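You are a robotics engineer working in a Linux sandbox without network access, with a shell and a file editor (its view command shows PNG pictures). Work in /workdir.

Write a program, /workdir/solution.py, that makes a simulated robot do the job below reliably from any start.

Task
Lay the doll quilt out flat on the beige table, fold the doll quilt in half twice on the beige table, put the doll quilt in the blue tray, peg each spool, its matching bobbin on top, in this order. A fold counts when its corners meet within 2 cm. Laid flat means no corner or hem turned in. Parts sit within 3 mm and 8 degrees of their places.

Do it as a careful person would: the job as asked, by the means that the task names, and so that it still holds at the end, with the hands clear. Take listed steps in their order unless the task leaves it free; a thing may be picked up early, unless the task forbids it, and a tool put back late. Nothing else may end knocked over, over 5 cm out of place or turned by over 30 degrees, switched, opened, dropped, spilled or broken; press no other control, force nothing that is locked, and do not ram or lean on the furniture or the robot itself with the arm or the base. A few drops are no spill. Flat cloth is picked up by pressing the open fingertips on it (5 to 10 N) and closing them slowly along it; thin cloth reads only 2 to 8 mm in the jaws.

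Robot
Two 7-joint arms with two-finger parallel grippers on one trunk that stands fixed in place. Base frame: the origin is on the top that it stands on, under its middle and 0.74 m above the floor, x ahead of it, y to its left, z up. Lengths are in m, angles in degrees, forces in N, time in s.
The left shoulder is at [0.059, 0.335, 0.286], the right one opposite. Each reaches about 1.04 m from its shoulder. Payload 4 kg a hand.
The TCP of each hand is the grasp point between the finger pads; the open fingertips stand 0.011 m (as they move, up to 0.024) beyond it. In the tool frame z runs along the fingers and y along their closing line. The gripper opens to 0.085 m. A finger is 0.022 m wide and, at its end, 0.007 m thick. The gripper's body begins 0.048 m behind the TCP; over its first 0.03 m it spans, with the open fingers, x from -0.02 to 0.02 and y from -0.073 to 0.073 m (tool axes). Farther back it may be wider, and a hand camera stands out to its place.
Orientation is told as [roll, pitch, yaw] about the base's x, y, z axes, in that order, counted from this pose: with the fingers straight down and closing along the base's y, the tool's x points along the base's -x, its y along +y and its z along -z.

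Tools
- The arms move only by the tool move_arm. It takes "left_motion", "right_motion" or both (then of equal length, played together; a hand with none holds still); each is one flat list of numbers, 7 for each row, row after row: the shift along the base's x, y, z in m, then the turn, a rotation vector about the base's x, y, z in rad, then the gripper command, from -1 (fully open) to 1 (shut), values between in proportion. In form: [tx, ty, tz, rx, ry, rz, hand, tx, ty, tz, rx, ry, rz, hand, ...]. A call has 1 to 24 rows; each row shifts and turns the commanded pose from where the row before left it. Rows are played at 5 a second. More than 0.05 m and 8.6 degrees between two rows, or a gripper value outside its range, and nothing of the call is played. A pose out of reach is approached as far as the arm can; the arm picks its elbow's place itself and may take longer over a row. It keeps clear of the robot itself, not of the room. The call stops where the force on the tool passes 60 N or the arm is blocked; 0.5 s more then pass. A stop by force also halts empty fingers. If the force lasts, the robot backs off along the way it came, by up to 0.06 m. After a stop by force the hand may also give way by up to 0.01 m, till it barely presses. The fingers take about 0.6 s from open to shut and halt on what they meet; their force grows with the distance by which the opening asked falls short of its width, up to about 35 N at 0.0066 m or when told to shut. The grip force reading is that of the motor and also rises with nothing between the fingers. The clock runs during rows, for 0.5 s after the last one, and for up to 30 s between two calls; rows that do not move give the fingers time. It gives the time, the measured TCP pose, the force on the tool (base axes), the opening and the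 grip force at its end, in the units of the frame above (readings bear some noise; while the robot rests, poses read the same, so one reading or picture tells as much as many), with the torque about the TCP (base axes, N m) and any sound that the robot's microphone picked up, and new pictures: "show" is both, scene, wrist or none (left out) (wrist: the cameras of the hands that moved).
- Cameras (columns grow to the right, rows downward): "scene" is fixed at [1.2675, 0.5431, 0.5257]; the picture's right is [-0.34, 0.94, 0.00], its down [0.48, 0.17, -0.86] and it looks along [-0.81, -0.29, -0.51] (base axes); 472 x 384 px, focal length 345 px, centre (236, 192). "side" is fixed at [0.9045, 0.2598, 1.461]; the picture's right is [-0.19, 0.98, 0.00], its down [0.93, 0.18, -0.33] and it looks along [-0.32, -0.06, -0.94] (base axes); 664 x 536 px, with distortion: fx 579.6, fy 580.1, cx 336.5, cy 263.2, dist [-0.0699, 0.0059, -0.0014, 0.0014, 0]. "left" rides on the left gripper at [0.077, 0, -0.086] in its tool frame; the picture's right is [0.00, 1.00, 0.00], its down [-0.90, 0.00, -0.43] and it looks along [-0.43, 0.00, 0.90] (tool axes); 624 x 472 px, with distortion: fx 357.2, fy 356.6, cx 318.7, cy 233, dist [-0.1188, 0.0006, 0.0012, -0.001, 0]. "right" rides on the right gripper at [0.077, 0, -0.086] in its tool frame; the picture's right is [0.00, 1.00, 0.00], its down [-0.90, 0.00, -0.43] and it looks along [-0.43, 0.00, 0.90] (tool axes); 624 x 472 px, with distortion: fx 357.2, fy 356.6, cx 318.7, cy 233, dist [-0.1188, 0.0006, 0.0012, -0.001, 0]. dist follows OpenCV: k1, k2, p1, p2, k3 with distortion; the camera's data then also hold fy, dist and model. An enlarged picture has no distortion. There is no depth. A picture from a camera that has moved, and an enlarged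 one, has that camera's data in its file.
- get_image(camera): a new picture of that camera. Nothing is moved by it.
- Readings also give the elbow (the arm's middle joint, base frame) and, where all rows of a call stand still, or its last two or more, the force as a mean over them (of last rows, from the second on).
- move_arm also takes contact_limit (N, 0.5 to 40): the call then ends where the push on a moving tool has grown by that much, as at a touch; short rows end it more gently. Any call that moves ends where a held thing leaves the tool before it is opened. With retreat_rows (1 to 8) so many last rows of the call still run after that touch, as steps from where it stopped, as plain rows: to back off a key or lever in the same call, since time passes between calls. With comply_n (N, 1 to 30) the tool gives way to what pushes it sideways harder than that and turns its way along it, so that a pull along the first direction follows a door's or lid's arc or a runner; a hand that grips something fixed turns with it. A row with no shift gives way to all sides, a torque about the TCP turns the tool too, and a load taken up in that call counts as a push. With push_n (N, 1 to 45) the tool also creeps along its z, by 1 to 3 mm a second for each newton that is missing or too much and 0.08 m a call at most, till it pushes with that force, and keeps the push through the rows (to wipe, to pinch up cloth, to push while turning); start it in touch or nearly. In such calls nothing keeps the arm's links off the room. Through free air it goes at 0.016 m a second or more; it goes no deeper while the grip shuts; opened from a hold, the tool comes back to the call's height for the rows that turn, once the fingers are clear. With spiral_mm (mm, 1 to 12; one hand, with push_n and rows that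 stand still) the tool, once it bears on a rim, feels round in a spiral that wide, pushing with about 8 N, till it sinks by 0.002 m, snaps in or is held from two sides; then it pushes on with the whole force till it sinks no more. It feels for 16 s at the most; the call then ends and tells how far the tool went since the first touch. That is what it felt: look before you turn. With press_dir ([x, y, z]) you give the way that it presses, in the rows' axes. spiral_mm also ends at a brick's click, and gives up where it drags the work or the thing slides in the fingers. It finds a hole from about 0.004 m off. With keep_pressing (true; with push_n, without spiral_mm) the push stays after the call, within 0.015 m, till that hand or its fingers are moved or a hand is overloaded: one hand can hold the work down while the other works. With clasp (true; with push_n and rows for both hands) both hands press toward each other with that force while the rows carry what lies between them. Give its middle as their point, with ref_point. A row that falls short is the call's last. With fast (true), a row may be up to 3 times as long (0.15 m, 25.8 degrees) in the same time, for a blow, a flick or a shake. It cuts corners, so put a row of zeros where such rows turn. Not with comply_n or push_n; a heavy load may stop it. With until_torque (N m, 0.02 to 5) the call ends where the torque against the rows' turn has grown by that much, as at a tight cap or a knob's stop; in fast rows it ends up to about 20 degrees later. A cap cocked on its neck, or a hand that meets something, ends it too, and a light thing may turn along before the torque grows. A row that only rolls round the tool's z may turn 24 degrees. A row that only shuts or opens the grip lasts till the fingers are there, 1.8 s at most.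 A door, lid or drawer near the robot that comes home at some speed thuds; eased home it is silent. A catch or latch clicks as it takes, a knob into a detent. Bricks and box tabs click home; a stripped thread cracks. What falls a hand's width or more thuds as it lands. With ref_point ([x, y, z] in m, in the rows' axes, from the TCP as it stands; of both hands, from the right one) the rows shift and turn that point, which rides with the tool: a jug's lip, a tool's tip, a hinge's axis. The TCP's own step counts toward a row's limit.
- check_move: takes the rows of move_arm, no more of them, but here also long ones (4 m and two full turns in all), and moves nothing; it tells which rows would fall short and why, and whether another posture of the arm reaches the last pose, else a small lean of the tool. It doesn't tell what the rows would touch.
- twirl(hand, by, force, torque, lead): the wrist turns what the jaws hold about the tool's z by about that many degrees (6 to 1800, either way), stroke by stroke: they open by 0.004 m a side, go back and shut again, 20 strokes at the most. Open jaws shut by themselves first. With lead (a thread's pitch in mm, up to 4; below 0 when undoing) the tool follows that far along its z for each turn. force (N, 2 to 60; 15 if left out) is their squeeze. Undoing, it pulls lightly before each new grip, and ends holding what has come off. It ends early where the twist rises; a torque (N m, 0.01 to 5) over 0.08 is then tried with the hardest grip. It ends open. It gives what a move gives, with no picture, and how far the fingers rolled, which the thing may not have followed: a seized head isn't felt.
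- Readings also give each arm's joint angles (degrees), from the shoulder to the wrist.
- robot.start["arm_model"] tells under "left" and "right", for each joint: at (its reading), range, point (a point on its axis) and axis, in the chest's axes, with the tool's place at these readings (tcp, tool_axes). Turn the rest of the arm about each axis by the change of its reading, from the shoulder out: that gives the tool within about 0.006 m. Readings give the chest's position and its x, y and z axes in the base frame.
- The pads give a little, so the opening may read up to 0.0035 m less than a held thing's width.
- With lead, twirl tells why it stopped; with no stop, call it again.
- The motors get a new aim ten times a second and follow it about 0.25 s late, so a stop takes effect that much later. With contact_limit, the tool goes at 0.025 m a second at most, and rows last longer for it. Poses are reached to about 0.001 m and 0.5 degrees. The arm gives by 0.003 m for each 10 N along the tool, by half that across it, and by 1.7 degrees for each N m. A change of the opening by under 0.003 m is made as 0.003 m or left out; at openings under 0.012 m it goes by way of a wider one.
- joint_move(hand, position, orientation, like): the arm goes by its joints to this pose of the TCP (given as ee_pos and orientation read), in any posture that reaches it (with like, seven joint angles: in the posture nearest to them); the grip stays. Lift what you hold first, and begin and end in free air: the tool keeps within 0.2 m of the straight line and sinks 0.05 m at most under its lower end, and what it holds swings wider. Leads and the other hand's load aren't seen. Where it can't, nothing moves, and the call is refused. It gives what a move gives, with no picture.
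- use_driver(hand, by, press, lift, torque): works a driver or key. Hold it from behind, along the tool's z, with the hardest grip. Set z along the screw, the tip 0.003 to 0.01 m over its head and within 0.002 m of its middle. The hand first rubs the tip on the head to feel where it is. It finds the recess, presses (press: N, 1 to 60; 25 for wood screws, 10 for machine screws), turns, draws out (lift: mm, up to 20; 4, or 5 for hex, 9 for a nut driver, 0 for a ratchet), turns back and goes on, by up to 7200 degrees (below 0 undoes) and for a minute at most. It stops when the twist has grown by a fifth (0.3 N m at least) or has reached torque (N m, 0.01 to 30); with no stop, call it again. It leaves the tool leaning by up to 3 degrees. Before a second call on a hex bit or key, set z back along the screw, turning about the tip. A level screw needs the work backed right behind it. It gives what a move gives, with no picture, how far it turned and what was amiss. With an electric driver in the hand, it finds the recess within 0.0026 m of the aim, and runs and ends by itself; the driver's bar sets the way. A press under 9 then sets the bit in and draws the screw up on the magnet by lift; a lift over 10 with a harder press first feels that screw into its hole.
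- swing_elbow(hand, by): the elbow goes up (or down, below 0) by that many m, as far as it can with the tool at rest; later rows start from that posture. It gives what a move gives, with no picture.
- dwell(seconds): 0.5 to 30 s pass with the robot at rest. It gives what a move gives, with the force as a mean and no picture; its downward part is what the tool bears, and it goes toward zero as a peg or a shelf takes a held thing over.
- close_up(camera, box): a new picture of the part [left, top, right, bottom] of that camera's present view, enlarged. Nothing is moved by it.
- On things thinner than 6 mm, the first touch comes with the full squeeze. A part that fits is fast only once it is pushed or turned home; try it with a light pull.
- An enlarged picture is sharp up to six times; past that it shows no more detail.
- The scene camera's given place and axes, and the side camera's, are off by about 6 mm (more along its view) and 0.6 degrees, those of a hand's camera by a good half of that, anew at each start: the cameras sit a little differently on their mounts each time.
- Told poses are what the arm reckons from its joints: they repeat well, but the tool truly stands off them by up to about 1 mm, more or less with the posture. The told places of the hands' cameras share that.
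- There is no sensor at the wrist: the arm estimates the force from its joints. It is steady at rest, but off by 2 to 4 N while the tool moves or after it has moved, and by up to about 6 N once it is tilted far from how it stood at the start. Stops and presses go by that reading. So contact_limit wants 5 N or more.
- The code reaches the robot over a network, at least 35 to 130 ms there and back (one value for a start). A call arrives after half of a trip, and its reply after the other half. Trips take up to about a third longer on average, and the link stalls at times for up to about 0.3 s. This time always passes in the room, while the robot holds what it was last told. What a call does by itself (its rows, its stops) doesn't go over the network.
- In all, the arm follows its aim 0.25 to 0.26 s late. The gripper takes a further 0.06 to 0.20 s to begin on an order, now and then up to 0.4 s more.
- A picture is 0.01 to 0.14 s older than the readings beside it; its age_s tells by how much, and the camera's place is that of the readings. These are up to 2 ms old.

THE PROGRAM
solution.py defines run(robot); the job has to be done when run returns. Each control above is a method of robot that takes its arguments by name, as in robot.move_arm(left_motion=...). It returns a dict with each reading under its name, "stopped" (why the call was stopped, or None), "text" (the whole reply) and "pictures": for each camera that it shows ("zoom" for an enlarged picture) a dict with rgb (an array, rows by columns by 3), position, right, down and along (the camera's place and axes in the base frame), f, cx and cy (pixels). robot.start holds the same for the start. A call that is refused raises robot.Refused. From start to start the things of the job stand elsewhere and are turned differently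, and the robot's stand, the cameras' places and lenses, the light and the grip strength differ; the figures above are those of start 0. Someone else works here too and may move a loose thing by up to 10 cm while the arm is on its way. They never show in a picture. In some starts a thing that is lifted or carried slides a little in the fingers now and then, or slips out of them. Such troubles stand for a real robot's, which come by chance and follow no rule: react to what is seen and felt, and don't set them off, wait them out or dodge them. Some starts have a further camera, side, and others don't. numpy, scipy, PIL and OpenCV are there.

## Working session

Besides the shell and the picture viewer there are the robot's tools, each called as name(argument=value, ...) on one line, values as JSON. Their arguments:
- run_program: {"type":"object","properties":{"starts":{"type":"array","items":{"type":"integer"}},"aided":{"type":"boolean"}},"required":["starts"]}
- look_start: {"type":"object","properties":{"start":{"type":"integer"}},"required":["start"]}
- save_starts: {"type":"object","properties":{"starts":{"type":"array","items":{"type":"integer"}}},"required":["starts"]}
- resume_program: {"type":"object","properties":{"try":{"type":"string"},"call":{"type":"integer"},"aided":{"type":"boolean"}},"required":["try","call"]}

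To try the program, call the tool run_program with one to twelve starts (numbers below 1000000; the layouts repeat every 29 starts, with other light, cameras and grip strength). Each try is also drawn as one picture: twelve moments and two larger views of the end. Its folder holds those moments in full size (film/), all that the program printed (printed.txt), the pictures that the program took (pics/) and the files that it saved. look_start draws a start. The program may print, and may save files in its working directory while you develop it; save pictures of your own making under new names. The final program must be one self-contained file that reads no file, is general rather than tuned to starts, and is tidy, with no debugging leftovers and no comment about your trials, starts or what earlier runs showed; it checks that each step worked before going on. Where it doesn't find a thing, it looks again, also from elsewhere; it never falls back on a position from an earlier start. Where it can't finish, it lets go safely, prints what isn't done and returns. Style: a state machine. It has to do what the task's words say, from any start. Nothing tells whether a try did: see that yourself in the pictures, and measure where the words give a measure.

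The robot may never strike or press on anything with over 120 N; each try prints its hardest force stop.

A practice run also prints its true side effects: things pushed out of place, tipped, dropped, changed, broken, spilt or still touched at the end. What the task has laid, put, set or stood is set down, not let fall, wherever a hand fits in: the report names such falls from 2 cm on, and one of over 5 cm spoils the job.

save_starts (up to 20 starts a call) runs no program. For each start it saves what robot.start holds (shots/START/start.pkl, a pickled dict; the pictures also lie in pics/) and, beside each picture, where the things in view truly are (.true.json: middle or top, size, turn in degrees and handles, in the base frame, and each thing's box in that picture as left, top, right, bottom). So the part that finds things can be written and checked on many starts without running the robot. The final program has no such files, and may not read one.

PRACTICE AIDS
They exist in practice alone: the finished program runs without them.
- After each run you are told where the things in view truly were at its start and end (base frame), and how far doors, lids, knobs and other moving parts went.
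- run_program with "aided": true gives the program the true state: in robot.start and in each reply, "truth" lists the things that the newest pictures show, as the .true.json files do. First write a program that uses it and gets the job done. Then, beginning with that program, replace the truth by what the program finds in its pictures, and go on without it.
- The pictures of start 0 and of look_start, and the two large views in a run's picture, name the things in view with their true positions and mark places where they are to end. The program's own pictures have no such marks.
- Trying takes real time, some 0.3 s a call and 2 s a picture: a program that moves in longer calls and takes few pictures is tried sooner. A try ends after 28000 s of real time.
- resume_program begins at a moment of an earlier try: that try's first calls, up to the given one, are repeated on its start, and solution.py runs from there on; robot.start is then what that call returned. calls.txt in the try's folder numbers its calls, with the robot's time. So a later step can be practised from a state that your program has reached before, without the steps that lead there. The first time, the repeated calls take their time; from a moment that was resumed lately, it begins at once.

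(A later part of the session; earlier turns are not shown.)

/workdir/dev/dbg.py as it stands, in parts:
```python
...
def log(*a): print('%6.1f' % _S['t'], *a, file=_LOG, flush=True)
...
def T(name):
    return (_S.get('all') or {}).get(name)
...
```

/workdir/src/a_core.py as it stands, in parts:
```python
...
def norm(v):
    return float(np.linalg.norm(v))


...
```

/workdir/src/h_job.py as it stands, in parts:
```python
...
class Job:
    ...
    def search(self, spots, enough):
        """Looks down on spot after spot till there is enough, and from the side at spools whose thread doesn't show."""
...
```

View /tmp/m.png

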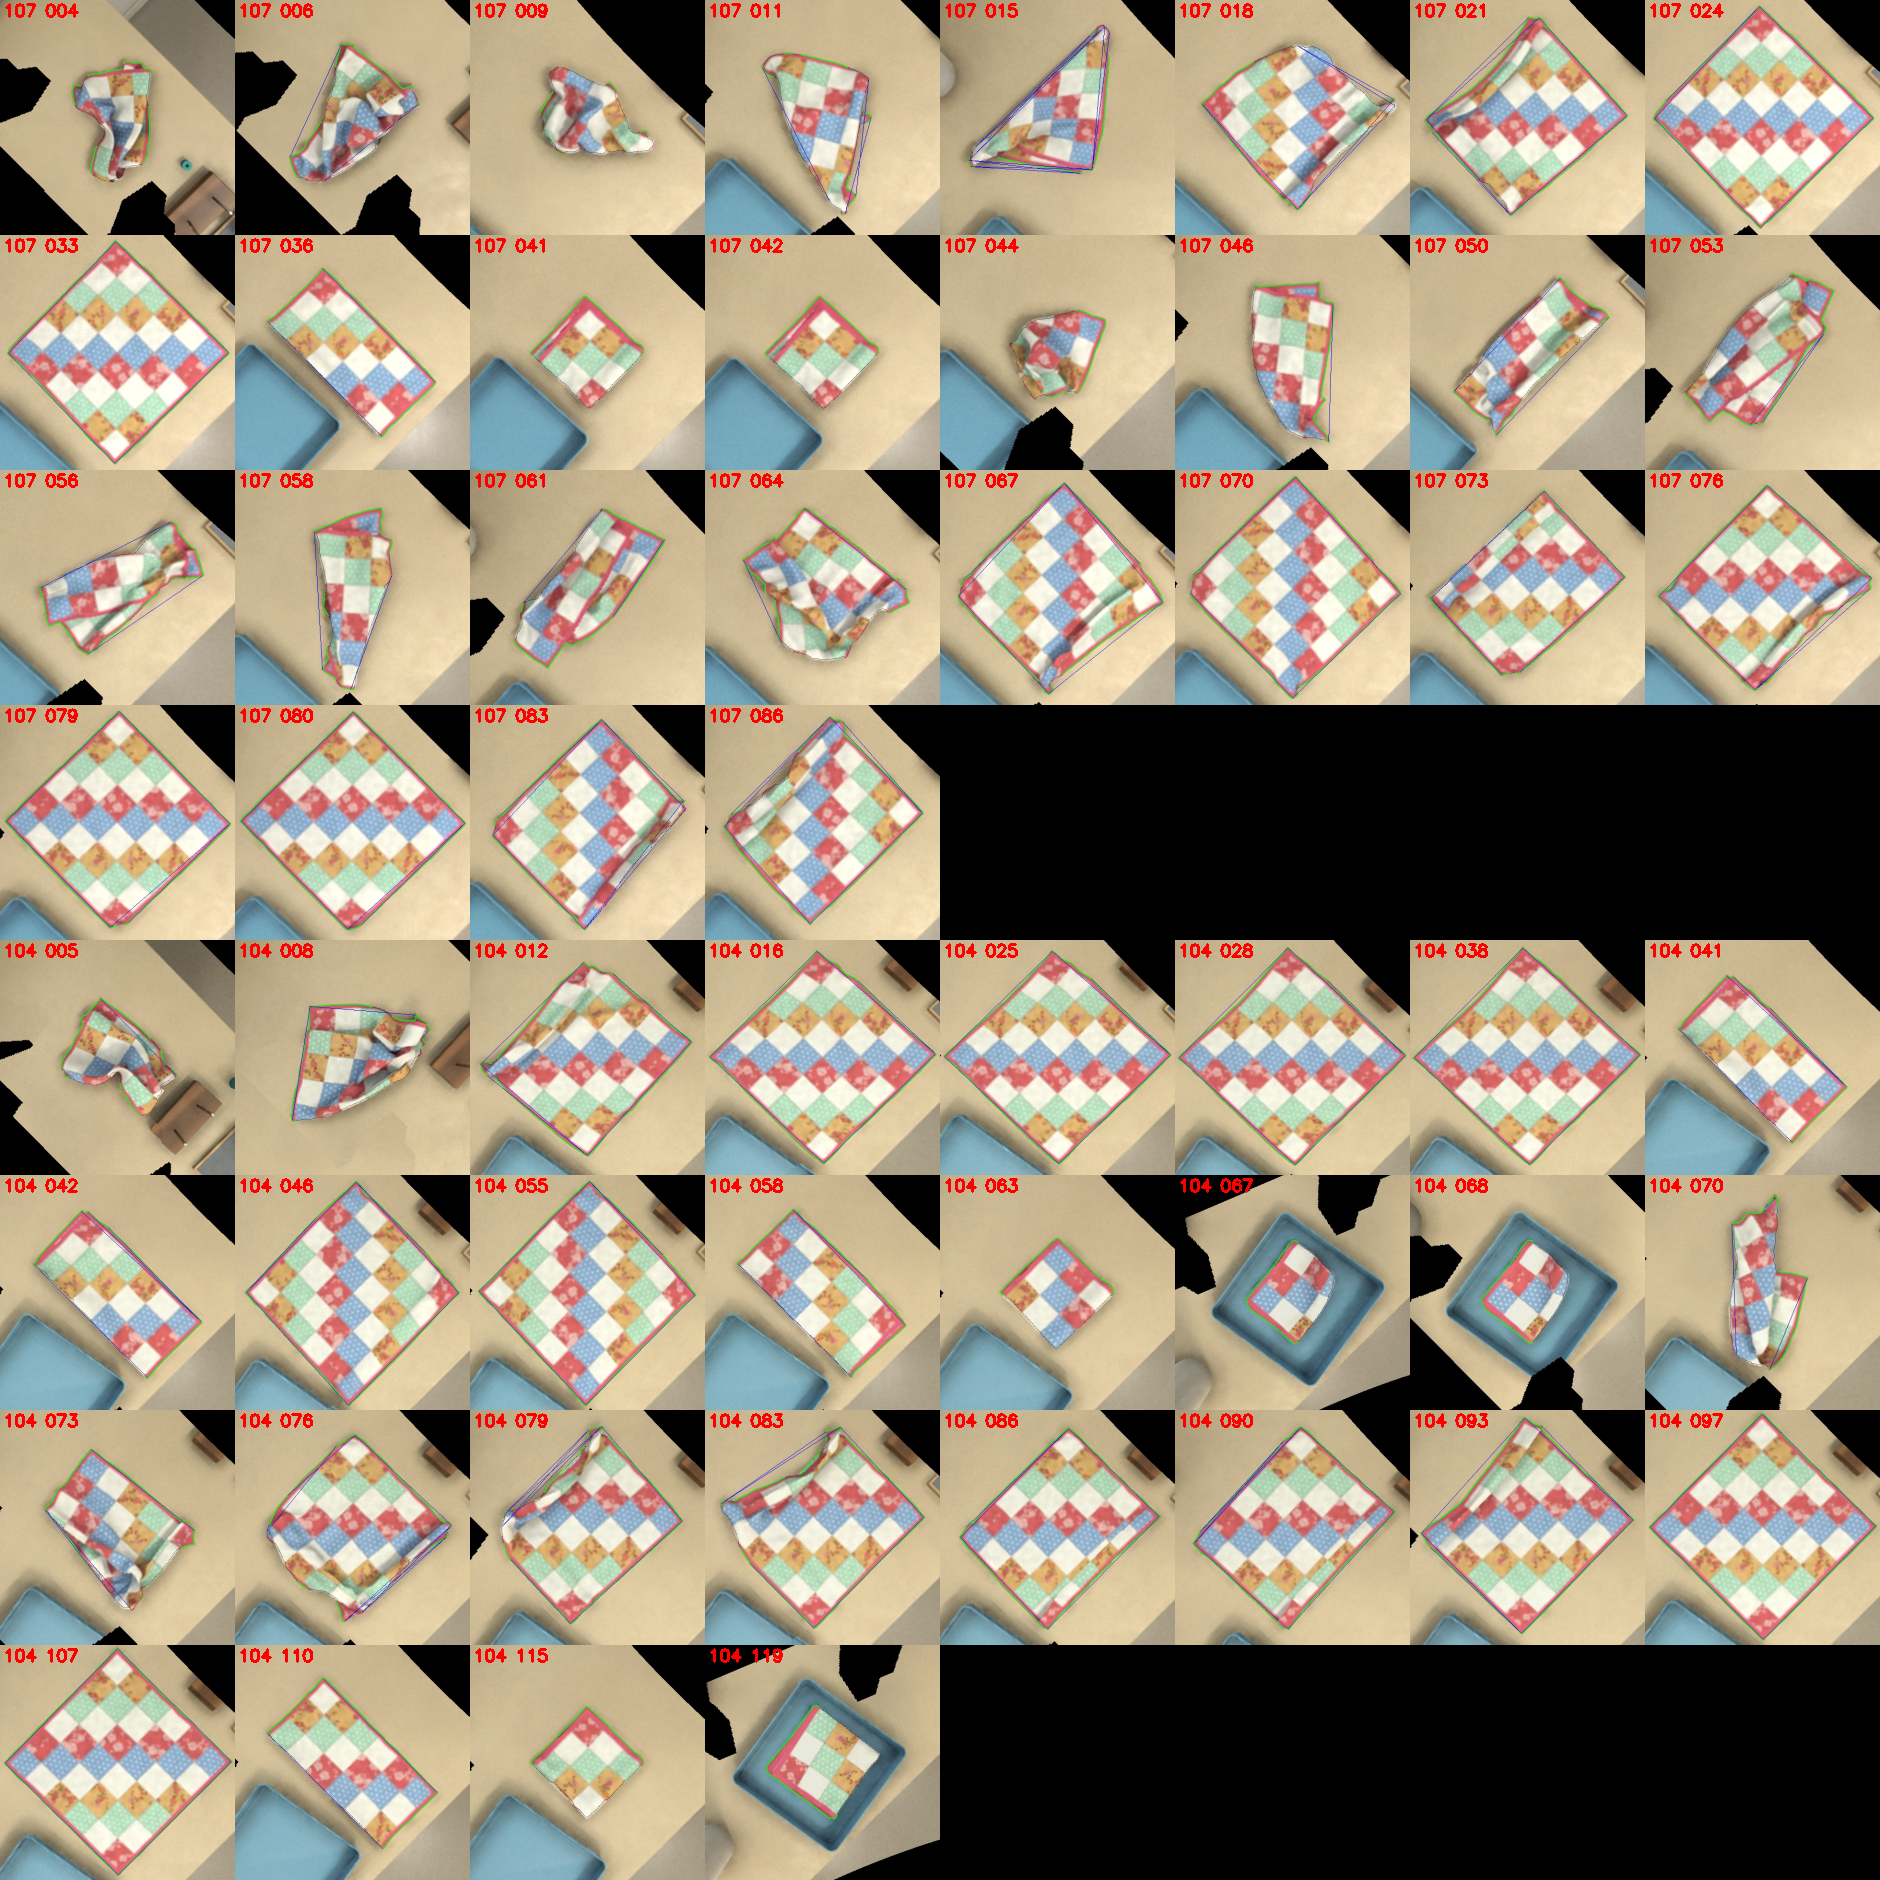

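```bash
cd /workdir && python3 - <<'EOF'
import cv2,numpy as np,glob
def crop(f,s=260):
    im=cv2.imread(f); c=260; return cv2.resize(im[c-s//2:c+s//2,c-s//2:c+s//2],(520,520))
a=[crop('runs/086_start107/q036.jpg',400),crop('runs/086_start107/q041.jpg'),crop('runs/086_start104/q063.jpg')]
b=[crop('runs/086_start104/q067.jpg'),crop('runs/086_start104/q115.jpg'),crop('runs/086_start104/q119.jpg')]
cv2.imwrite('/tmp/m.png',np.vstack([np.hstack(a),np.hstack(b)]))
EOF
sed -n '/FOLD_TWICE/,/FLATTEN/p' runs/086_start107/log.txt | cut -c1-200 | head -50
```

```text
 298.1 == FOLD_TWICE  real 818 calls 148 j3 [4.7, 37.2] elbow v 0.139
 303.8 straighten left [1.5, 25.2, 42.3, 91.0, -18.0, 71.2, -1.2] [-19.8, 22.2, 10.8, 89.9, -5.0, 69.1, -13.6] [-0.0001  0.0006 -0.0002]
 307.2    pic v036_right
 307.2 quilt area 0.487 flat False box [0.1656 0.3392] 44.4 hem 0.67 
 312.9    pic v037_right
 312.9 drift [-0.0034 -0.0008] 0.01
 316.1    touch j3 [11, 26] gaps [0.0851, 0.0851] Fz [-1.5, 1.7] 
 318.1    slid j3 [11, 26] gaps [0.0851, 0.0851] Fz [-1.5, 5.8] 
 320.0    pic v038_right
 320.0 drift [0.     0.0014] 0.01
 322.4    pic v039_right
 322.4 drift [-0.0006  0.0018] 0.01
 322.4 TAKE lean 0 toward -0.5 lane 0.306 corners [[389.0, -163.0], [228.0, -162.0], [224.0, -495.0], [388.0, -497.0]] 
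 328.0    under j3 [11, -8] gaps [0.0851, 0.0851] Fz [-1.4, -0.6] 
 333.7    shut j3 [11, -8] gaps [0.0851, 0.0021] Fz [-1.5, -0.3] 
 333.7 TURN goal [ 0.3286 -0.1812]
 339.1    swung j3 [11, 33] gaps [0.0851, 0.0021] Fz [-1.5, 0.3] 
 341.0    open j3 [11, 34] gaps [0.0851, 0.0259] Fz [-1.6, -0.3] 
 343.0    out j3 [11, 34] gaps [0.0851, 0.0259] Fz [-1.4, -0.5] 
 343.0 == STOW  real 934 calls 168 j3 [10.9, 33.6] elbow v 0.127
 346.0    pic v040_right
 346.0 tray [ 0.214  -0.1271] 138.0 None
 348.6    pic v041_right
 348.6 quilt area 0.254 flat False box [0.1717 0.172 ] 46.5 hem 0.52 
 348.6 == FLATTEN  real 944 calls 172 j3 [10.9, 34.7] elbow v 0.127
```

View /tmp/m.png

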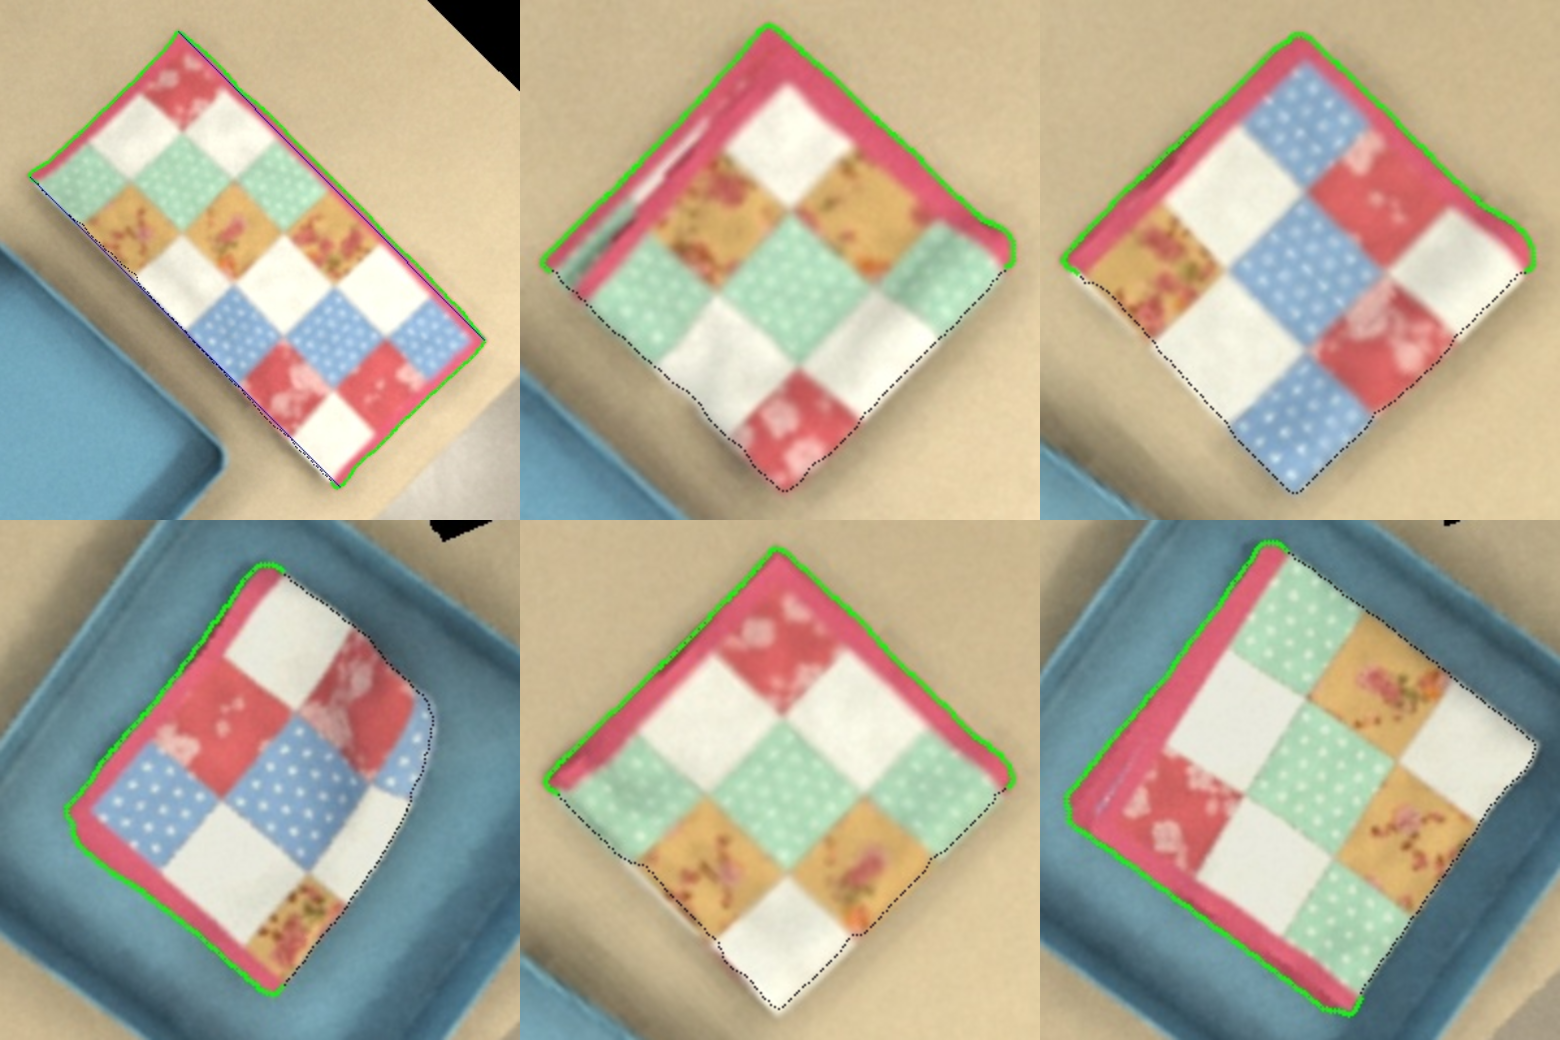

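```bash
cd /workdir && python3 - <<'EOF'
import cv2,numpy as np,glob
R='runs/086_start107/'
def crop(f,x,y,s=130):
    im=cv2.imread(R+f); x=min(max(x,s//2),520-s//2); y=min(max(y,s//2),520-s//2); return cv2.resize(im[y-s//2:y+s//2,x-s//2:x+s//2],(390,390),interpolation=cv2.INTER_CUBIC)
a=[crop('q070.jpg',30,240),crop('q073.jpg',200,440),crop('q079.jpg',255,480),crop('q080.jpg',255,480),crop('q083.jpg',50,290)]
b=[cv2.resize(cv2.imread(R+f),(650,491)) for f in ('v078_right.png','v080_right.png','v089_right.png') if glob.glob(R+f)]
while len(b)<3: b.append(np.zeros((491,650,3),np.uint8))
cv2.imwrite('/tmp/m.png',np.vstack([np.hstack(a),np.hstack(b)]))
EOF
ls runs/086_start107/ | grep png | tail -14 | tr '\n' ' '; sed -n '/v076/,$p' runs/086_start107/log.txt | cut -c1-170 | grep -v "pic\|drift\|mount" | head -40
```

```text
v075_right.png v076_right.png v077_left.png v078_right.png v079_right.png v080_right.png v081_left.png v082_right.png v083_right.png v084_left.png v085_right.png v086_right.png v087_left.png v088_right.png  745.4 quilt area 0.854 flat False box [0.3441 0.3073] 45.0 hem 0.95 
 745.4 SMOOTH 0.125 1.0
 752.4    touch j3 [17, -15] gaps [0.0203, 0.0196] Fz [2.2, 0.0] 
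 752.4 room 0.0 0
 758.1    released j3 [26, -18] gaps [0.0203, 0.0196] Fz [-1.2, 0.4] 
 758.1 == FLATTEN  real 2306 calls 379 j3 [26.0, -17.6] elbow v 0.099
 761.5 quilt area 0.990 flat False box [0.3356 0.3365] 44.2 hem 0.99 
 761.5 WIPE right 0 [ 0.25526518 -0.3145353 ] 0.017583168627773416
 773.2    wiped j3 [28, 10] gaps [0.0851, 0.0] Fz [-1.2, 0.9] 
 774.2 == FLATTEN  real 2333 calls 386 j3 [28.0, 12.2] elbow v 0.094
 778.8 quilt area 0.992 flat False box [0.3382 0.3347] 43.8 hem 1.00 
 778.8 SPREAD 0.327 1.0  over turn over [(0.562, -0.023, 0), (0.282, -0.019, 0)]
 785.9    touch j3 [13, -14] gaps [0.0504, 0.0504] Fz [1.4, 0.5] 
 787.5    closed j3 [15, -14] gaps [0.0024, 0.0028] Fz [7.8, 8.8] 
 792.0    carried j3 [26, -18] gaps [0.0024, 0.0021] Fz [-0.8, -0.2] 
 793.2 stretch 0.278 0.283
 793.2 room 0.0 0
 797.7    carried j3 [18, -15] gaps [0.0024, 0.0021] Fz [-0.7, -2.9] 
 800.5    carried j3 [16, -13] gaps [0.0024, 0.0021] Fz [1.5, -0.4] 
 804.8    released j3 [19, -18] gaps [0.0497, 0.0497] Fz [-0.3, -0.3] 
 804.8 == FLATTEN  real 2424 calls 401 j3 [19.0, -17.5] elbow v -0.062
 809.7 quilt area 0.808 flat False box [0.3392 0.2928] 45.2 hem 0.70 
 809.7 SPREAD 0.331 0.95   spread [(0.573, -0.095, 0), (0.289, -0.093, 0)]
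 816.7    touch j3 [14, -17] gaps [0.0504, 0.0504] Fz [1.3, -1.0] 
 818.5    closed j3 [15, -17] gaps [0.0024, 0.0046] Fz [8.4, 11.1] 
 823.2    carried j3 [20, -20] gaps [0.0024, 0.0021] Fz [-0.4, -1.1] 
 824.6 stretch 0.283 0.294
 824.6 room 0.0 0
 828.7    carried j3 [18, -17] gaps [0.0024, 0.0021] Fz [-1.2, -0.1] 
 830.5    carried j3 [13, -15] gaps [0.0024, 0.0021] Fz [-0.8, -1.6] 
 836.2    released j3 [20, -17] gaps [0.0504, 0.05] Fz [-1.2, -3.0] 
 836.2 == FLATTEN  real 2526 calls 419 j3 [19.8, -17.1] elbow v 0.097
 839.5 quilt area 0.803 flat False box [0.348  0.2827] 44.7 hem 0.85 
 839.5 SMOOTH 0.115 -1.0
 846.8    touch j3 [13, -8] gaps [0.0203, 0.0199] Fz [-0.6, 0.3] 
 846.8 room 0.0 0
 852.5    released j3 [16, -13] gaps [0.0203, 0.0199] Fz [0.5, 0.3] 
 852.5 == FLATTEN  real 2568 calls 430 j3 [15.6, -13.0] elbow v -0.105
 852.5 STOPPED by harness
 852.5 END real 2568 calls 430 
```

View /tmp/m.png

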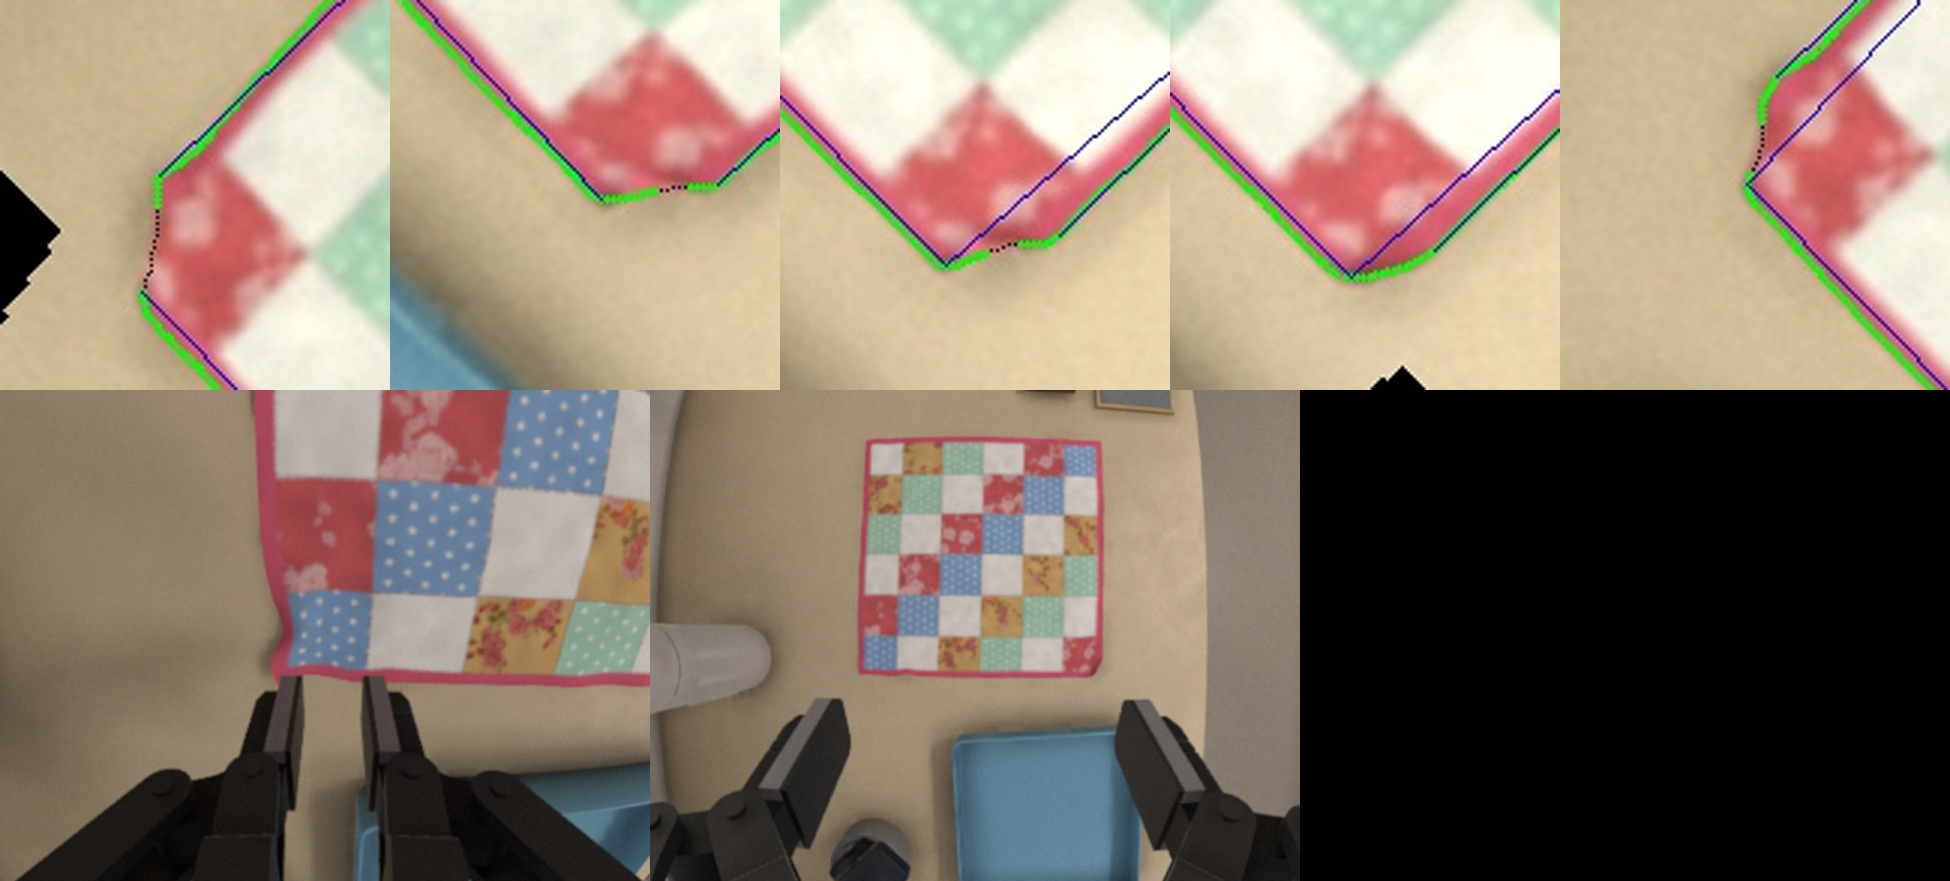

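```bash
cd /workdir && for s in 104 106 110; do echo "--- $s"; sed -n '/CHECK_TRAY/,$p' runs/086_start$s/log.txt | tac | sed '/CHECK_TRAY/q' | tac | grep "pegged\|spiral\|MISHAP\|hold\|stand \|STOP\|touched\|rim" | cut -c1-150; done
```

```text
--- 104
 892.0 hold [ 0.002  -0.0004  0.0018] 0.94
 898.1 pegged spool -0.0001 [0.6, -0.4, -0.5]
 902.2 stand [0.6503 0.3362] 47.0 None
 909.0 MISHAP the orange bobbin isn't under the hand
 927.4 spool rim [0.6277 0.3116 0.065 ] 1.0
 927.4 hold [0.0014 0.     0.0026] 0.92
 931.6 pegged bobbin -0.0001 [0.4, -0.3, 1.2]
 935.9 stand [0.6516 0.3357] 46.0 None
 948.6    STOP stopped in row 8 (left hand): the held thing left the tool; the commanded pose is now the measured one
 948.6 MISHAP the teal spool isn't in the hand
 960.7 stand [0.6498 0.3359] 46.0 None
 972.3 hold [-0.0013 -0.0009 -0.0023] 0.44
 975.8 pegged spool 0.0607 [-1.0, -1.7, 1.4]
 982.0    STOP stopped in row 1 (left hand): it sank and bears again, or is held from two sides; the commanded pose is now the measured one
 982.0 spiral [-0.0008 -0.0005 -0.0606] 0.0001 None stopped in row 1 (left hand): it sank and bears again, or is held from two sides; the commanded po
 986.4 stand [0.6511 0.3379] 46.0 None
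 998.7 spool rim [0.6741 0.3606 0.065 ] 1.0
 998.7 hold [-0.     -0.0002  0.    ] 0.97
1002.0 pegged bobbin 0.016 [-0.9, -0.3, 0.3]
1020.2 spiral [ 0.0056  0.0068 -0.0164] -0.0004 None None
1024.4 stand [0.6607 0.3407] 54.0 None
1025.8 stand [0.6588 0.342 ] 54.0 None
--- 106
 390.0 hold [0.0011 0.     0.0023] 0.83
 395.6 pegged spool -0.0 [1.9, -2.4, 5.7]
 399.7 stand [0.711  0.3512] 44.0 None
 411.4 spool rim [0.6855 0.3274 0.065 ] 1.0
 411.4 hold [0.0015 0.0003 0.0041] 0.83
 415.3 pegged bobbin 0.004 [0.5, -1.7, 3.5]
 418.6 stand [0.7099 0.3507] 43.0 None
 420.2 stand [0.7089 0.3504] 43.0 None
 433.4 hold [-0.0003 -0.      0.    ] 0.75
 436.8 pegged spool 0.0599 [-0.3, -1.8, 4.9]
 442.8    STOP stopped in row 1 (left hand): it sank and bears again, or is held from two sides; the commanded pose is now the measured one
 442.8 spiral [ 0.001  -0.0001 -0.0598] 0.0001 None stopped in row 1 (left hand): it sank and bears again, or is held from two sides; the commanded po
 446.8 stand [0.7115 0.3521] 42.0 None
 459.0 spool rim [0.7361 0.3728 0.065 ] 1.0
 459.0 hold [0.0002 0.0001 0.0023] 0.89
 462.3 pegged bobbin 0.0163 [2.1, -0.7, 2.3]
 480.5 spiral [ 0.0063  0.0084 -0.0163] -0.0 None None
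 485.1 stand [0.7203 0.3561] 51.0 None
 486.6 stand [0.721  0.3575] 51.0 None
--- 110
 302.2 hold [-0.0003 -0.0003  0.0018] 0.86
 307.9 pegged spool -0.0002 [-1.0, 1.0, 0.4]
 311.7 stand [0.6784 0.3508] 36.0 None
 326.5 spool rim [0.6508 0.3314 0.065 ] 1.0
 326.5 hold [0.001  0.0002 0.0026] 0.92
 330.7 pegged bobbin -0.0001 [-1.8, 1.2, -0.6]
 334.9 stand [0.6781 0.3501] 37.0 None
 348.1 hold [0.0002 0.0004 0.0013] 0.89
 354.0 pegged spool -0.0001 [-0.7, 1.9, 1.0]
 358.8 stand [0.6789 0.3511] 36.0 None
 391.7 spool rim [0.7058 0.3709 0.065 ] 1.0
 391.7 hold [0.0011 0.0002 0.0028] 0.92
 395.8 pegged bobbin -0.0 [0.3, 1.0, 0.3]
 399.9 stand [0.6786 0.351 ] 37.0 None
 401.4 stand [0.6792 0.3508] 37.0 None
```

```bash
cd /workdir && cat > /tmp/bias.py <<'EOF'
import glob,re,ast,numpy as np
np.set_printoptions(precision=1,suppress=True,linewidth=200)
def Q(l): return np.array(ast.literal_eval(re.search(r'Q (\[.*?\])',l)[1]),float)
R={'F1':[],'F2':[],'hang':[],'T':[]}
for f in sorted(glob.glob('runs/07[4-9]_*/log.txt')+glob.glob('runs/08[0-3]_*/log.txt')):
    L=open(f).read().split('\n'); st=None; order=None; toward=180; rec={}
    for l in L:
        m=re.search(r'== (\w+)',l)
        if m: st=m[1]
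        if 'STOW toward' in l: toward=float(l.split()[3])
        if 'quilt area' not in l or ' Q ' not in l: continue
        C=Q(l)
        if st=='FLATTEN':
            c=C[:,:2]-C[:,:2].mean(0); order=[int(np.argmax(c@d)) for d in ((-1,1),(1,1),(1,-1),(-1,-1))]; rec={}
        elif order and st=='FOLD_TWICE': rec['F1']=C[order]
        elif order and st=='STOW': rec['F2']=C[order]
        elif order and st=='CHECK_TRAY':
            a=np.radians(toward); A=np.array([np.cos(a),np.sin(a)]); B=np.array([A[1],-A[0]])
            c=C[order]; T=np.c_[c[:,:2]@B,c[:,:2]@A,c[:,2]]
            F1,F2=rec['F1'],rec['F2']
            d=lambda X:(X[1:,:2]-X[0,:2]).ravel()
            mx=lambda X:np.linalg.norm(X[:,None]-X[None],axis=-1).max()
            if mx(T)<26:
                print(f[5:17],'F1 back',(F1[1]-F1[0])[:2],'front',(F1[2]-F1[3])[:2],'F2',d(F2),'%.0f'%mx(F2),'T',d(T),T[:,2],'%.0f'%mx(T),int(toward))
                R['F1'].append(np.r_[(F1[1]-F1[0])[:2],(F1[2]-F1[3])[:2]]); R['F2'].append(d(F2)); R['T'].append(d(T))
for k in ('F1','F2','T'): print(k,np.mean(R[k],0),np.std(R[k],0))
EOF
python3 /tmp/bias.py
```

```text
075_start42/ F1 back [3. 4.] front [0. 7.] F2 [ 0.  7. 11. -9. 11. -9.] 20 T [ 1.   5.7  8.  -1.2  9.  -4. ] [5. 6. 7. 7.] 13 159
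075_start43/ F1 back [ 4. -2.] front [-2.  3.] F2 [ 2. -3. -6.  2. -3.  0.] 9 T [ 6.2 -1.3  6.2 -1.3 11.1 -8.7] [5. 6. 7. 7.] 14 173
075_start46/ F1 back [  7. -10.] front [  0. -10.] F2 [  5.  -6.  -6.   0.  -7. -14.] 20 T [ -8.7  13.7 -11.7  14.2 -19.4  -0.6] [ 5.  5. 17. 15.] 22 190
075_start49/ F1 back [ -1. -19.] front [-2. -7.] F2 [  0.  -2.   3.   1.   3. -10.] 12 T [-6.6  7.4 -0.7  6.  -5.   0.3] [ 6. 10. 12. 11.] 11 183
082_start54/ F1 back [2. 2.] front [0. 4.] F2 [ 2.  2. -3.  3.  0.  1.] 7 T [ 7.7  3.   5.5  4.7 13.5 -3.4] [5. 5. 9. 8.] 14 173
082_start56/ F1 back [ 3. -1.] front [ 4. -3.] F2 [ 2. -1.  3.  3.  1. -7.] 10 T [ -5.3   6.1  -1.7   3.7 -11.2  -0.1] [5. 5. 6. 7.] 11 169
082_start58/ F1 back [2. 2.] front [3. 1.] F2 [ 3.  3.  0.  0. -5. -4.] 17 T [ -4.2   6.4  -3.6   3.4 -16.6   2.1] [ 5.  5.  9. 19.] 22 170
082_start59/ F1 back [ 2. -5.] front [ 4. -6.] F2 [ 2. -1.  1.  1. -3. -8.] 10 T [ 0.6  2.2  5.1 -0.  -4.  -5.9] [ 5.  7.  8. 10.] 11 169
082_start60/ F1 back [ 5. -9.] front [-2. -3.] F2 [ 0. -3.  2. -2.  6. -9.] 12 T [-4.   1.5 -0.1 -2.2 -0.7 -5.8] [5. 5. 6. 7.] 8 156
082_start62/ F1 back [7. 8.] front [7. 5.] F2 [5. 9. 8. 5. 3. 6.] 10 T [13.8  5.5 18.   1.6 19.2 -4.3] [5. 5. 5. 8.] 20 178
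082_start63/ F1 back [ 5. -8.] front [ 2. -6.] F2 [  3.  -3.   3.  -1.   1. -13.] 16 T [-5.  4. -3.  3. -7. -6.] [ 7.  7. 10. 15.] 13 180
082_start66/ F1 back [9. 2.] front [10.  1.] F2 [8. 0. 8. 2. 0. 0.] 9 T [ 9.9  1.7 11.8  2.8  9.3 -4.4] [5. 5. 5. 8.] 12 176
082_start69/ F1 back [ 0. -8.] front [ 7. -6.] F2 [-2. -2.  0.  2. -7. -7.] 12 T [ -5.6   2.2  -3.    3.3 -13.1  -3.5] [5. 5. 6. 8.] 14 201
083_start53/ F1 back [ 0. -2.] front [0. 6.] F2 [ 0. -1. -2.  2. -2. -5.] 12 T [ 2.6  2.5  1.8  3.7 -0.2 -1. ] [ 6.  8.  9. 15.] 9 192
083_start71/ F1 back [ 4. -7.] front [ 5. -6.] F2 [  3.  -3.   9.  -1.   5. -13.] 14 T [ 0.   0.   8.2  1.   3.2 -8.4] [5. 6. 7. 8.] 11 159
083_start73/ F1 back [ 6. -3.] front [ 4. -9.] F2 [  1.   1.   7.   0.   3. -10.] 12 T [-3.1  4.9  0.9  3.  -6.9 -4.1] [ 5.  7.  8. 10.] 11 179
083_start78/ F1 back [  1. -13.] front [ 2. -8.] F2 [  3.  -6.   3.  -5.   2. -15.] 16 T [  1.3 -13.1  -5.7 -12.7  -9.2 -22.5] [ 5. 16. 11. 11.] 25 183
083_start90/ F1 back [0. 3.] front [ 5. -7.] F2 [ 0.  3.  1.  3. -2. -7.] 11 T [-4.8  5.2  2.1  2.9 -7.1 -2.8] [ 5.  6.  6. 11.] 12 182
083_start94/ F1 back [6. 2.] front [-1. -3.] F2 [ 5.  0.  4.  7.  4. -2.] 10 T [ 4.3  4.   1.7  5.8  1.9 -0.6] [ 6.  7. 10. 11.] 7 196
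083_start96/ F1 back [ 5. -1.] front [ 7. -7.] F2 [ 3.  4.  6.  4.  0. -6.] 12 T [-0.7  6.4 -2.1  6.  -8.5 -4.1] [ 5.  6.  7. 10.] 14 212
083_start99/ F1 back [1. 8.] front [8. 7.] F2 [ 1.  7. -1.  2. -5.  5.] 8 T [11.5  3.3 12.1  1.4 10.7 -1.1] [5. 5. 5. 8.] 12 164
F1 [ 3.4 -2.7  2.9 -2.2] [2.7 6.7 3.5 5.5]
F2 [ 2.2  0.2  2.4  0.9  0.2 -6. ] [2.2 4.  4.6 3.3 4.4 5.8]
T [ 0.5  3.4  2.4  2.3 -1.5 -4.2] [ 6.2  4.8  6.7  4.8 10.3  4.9]
```

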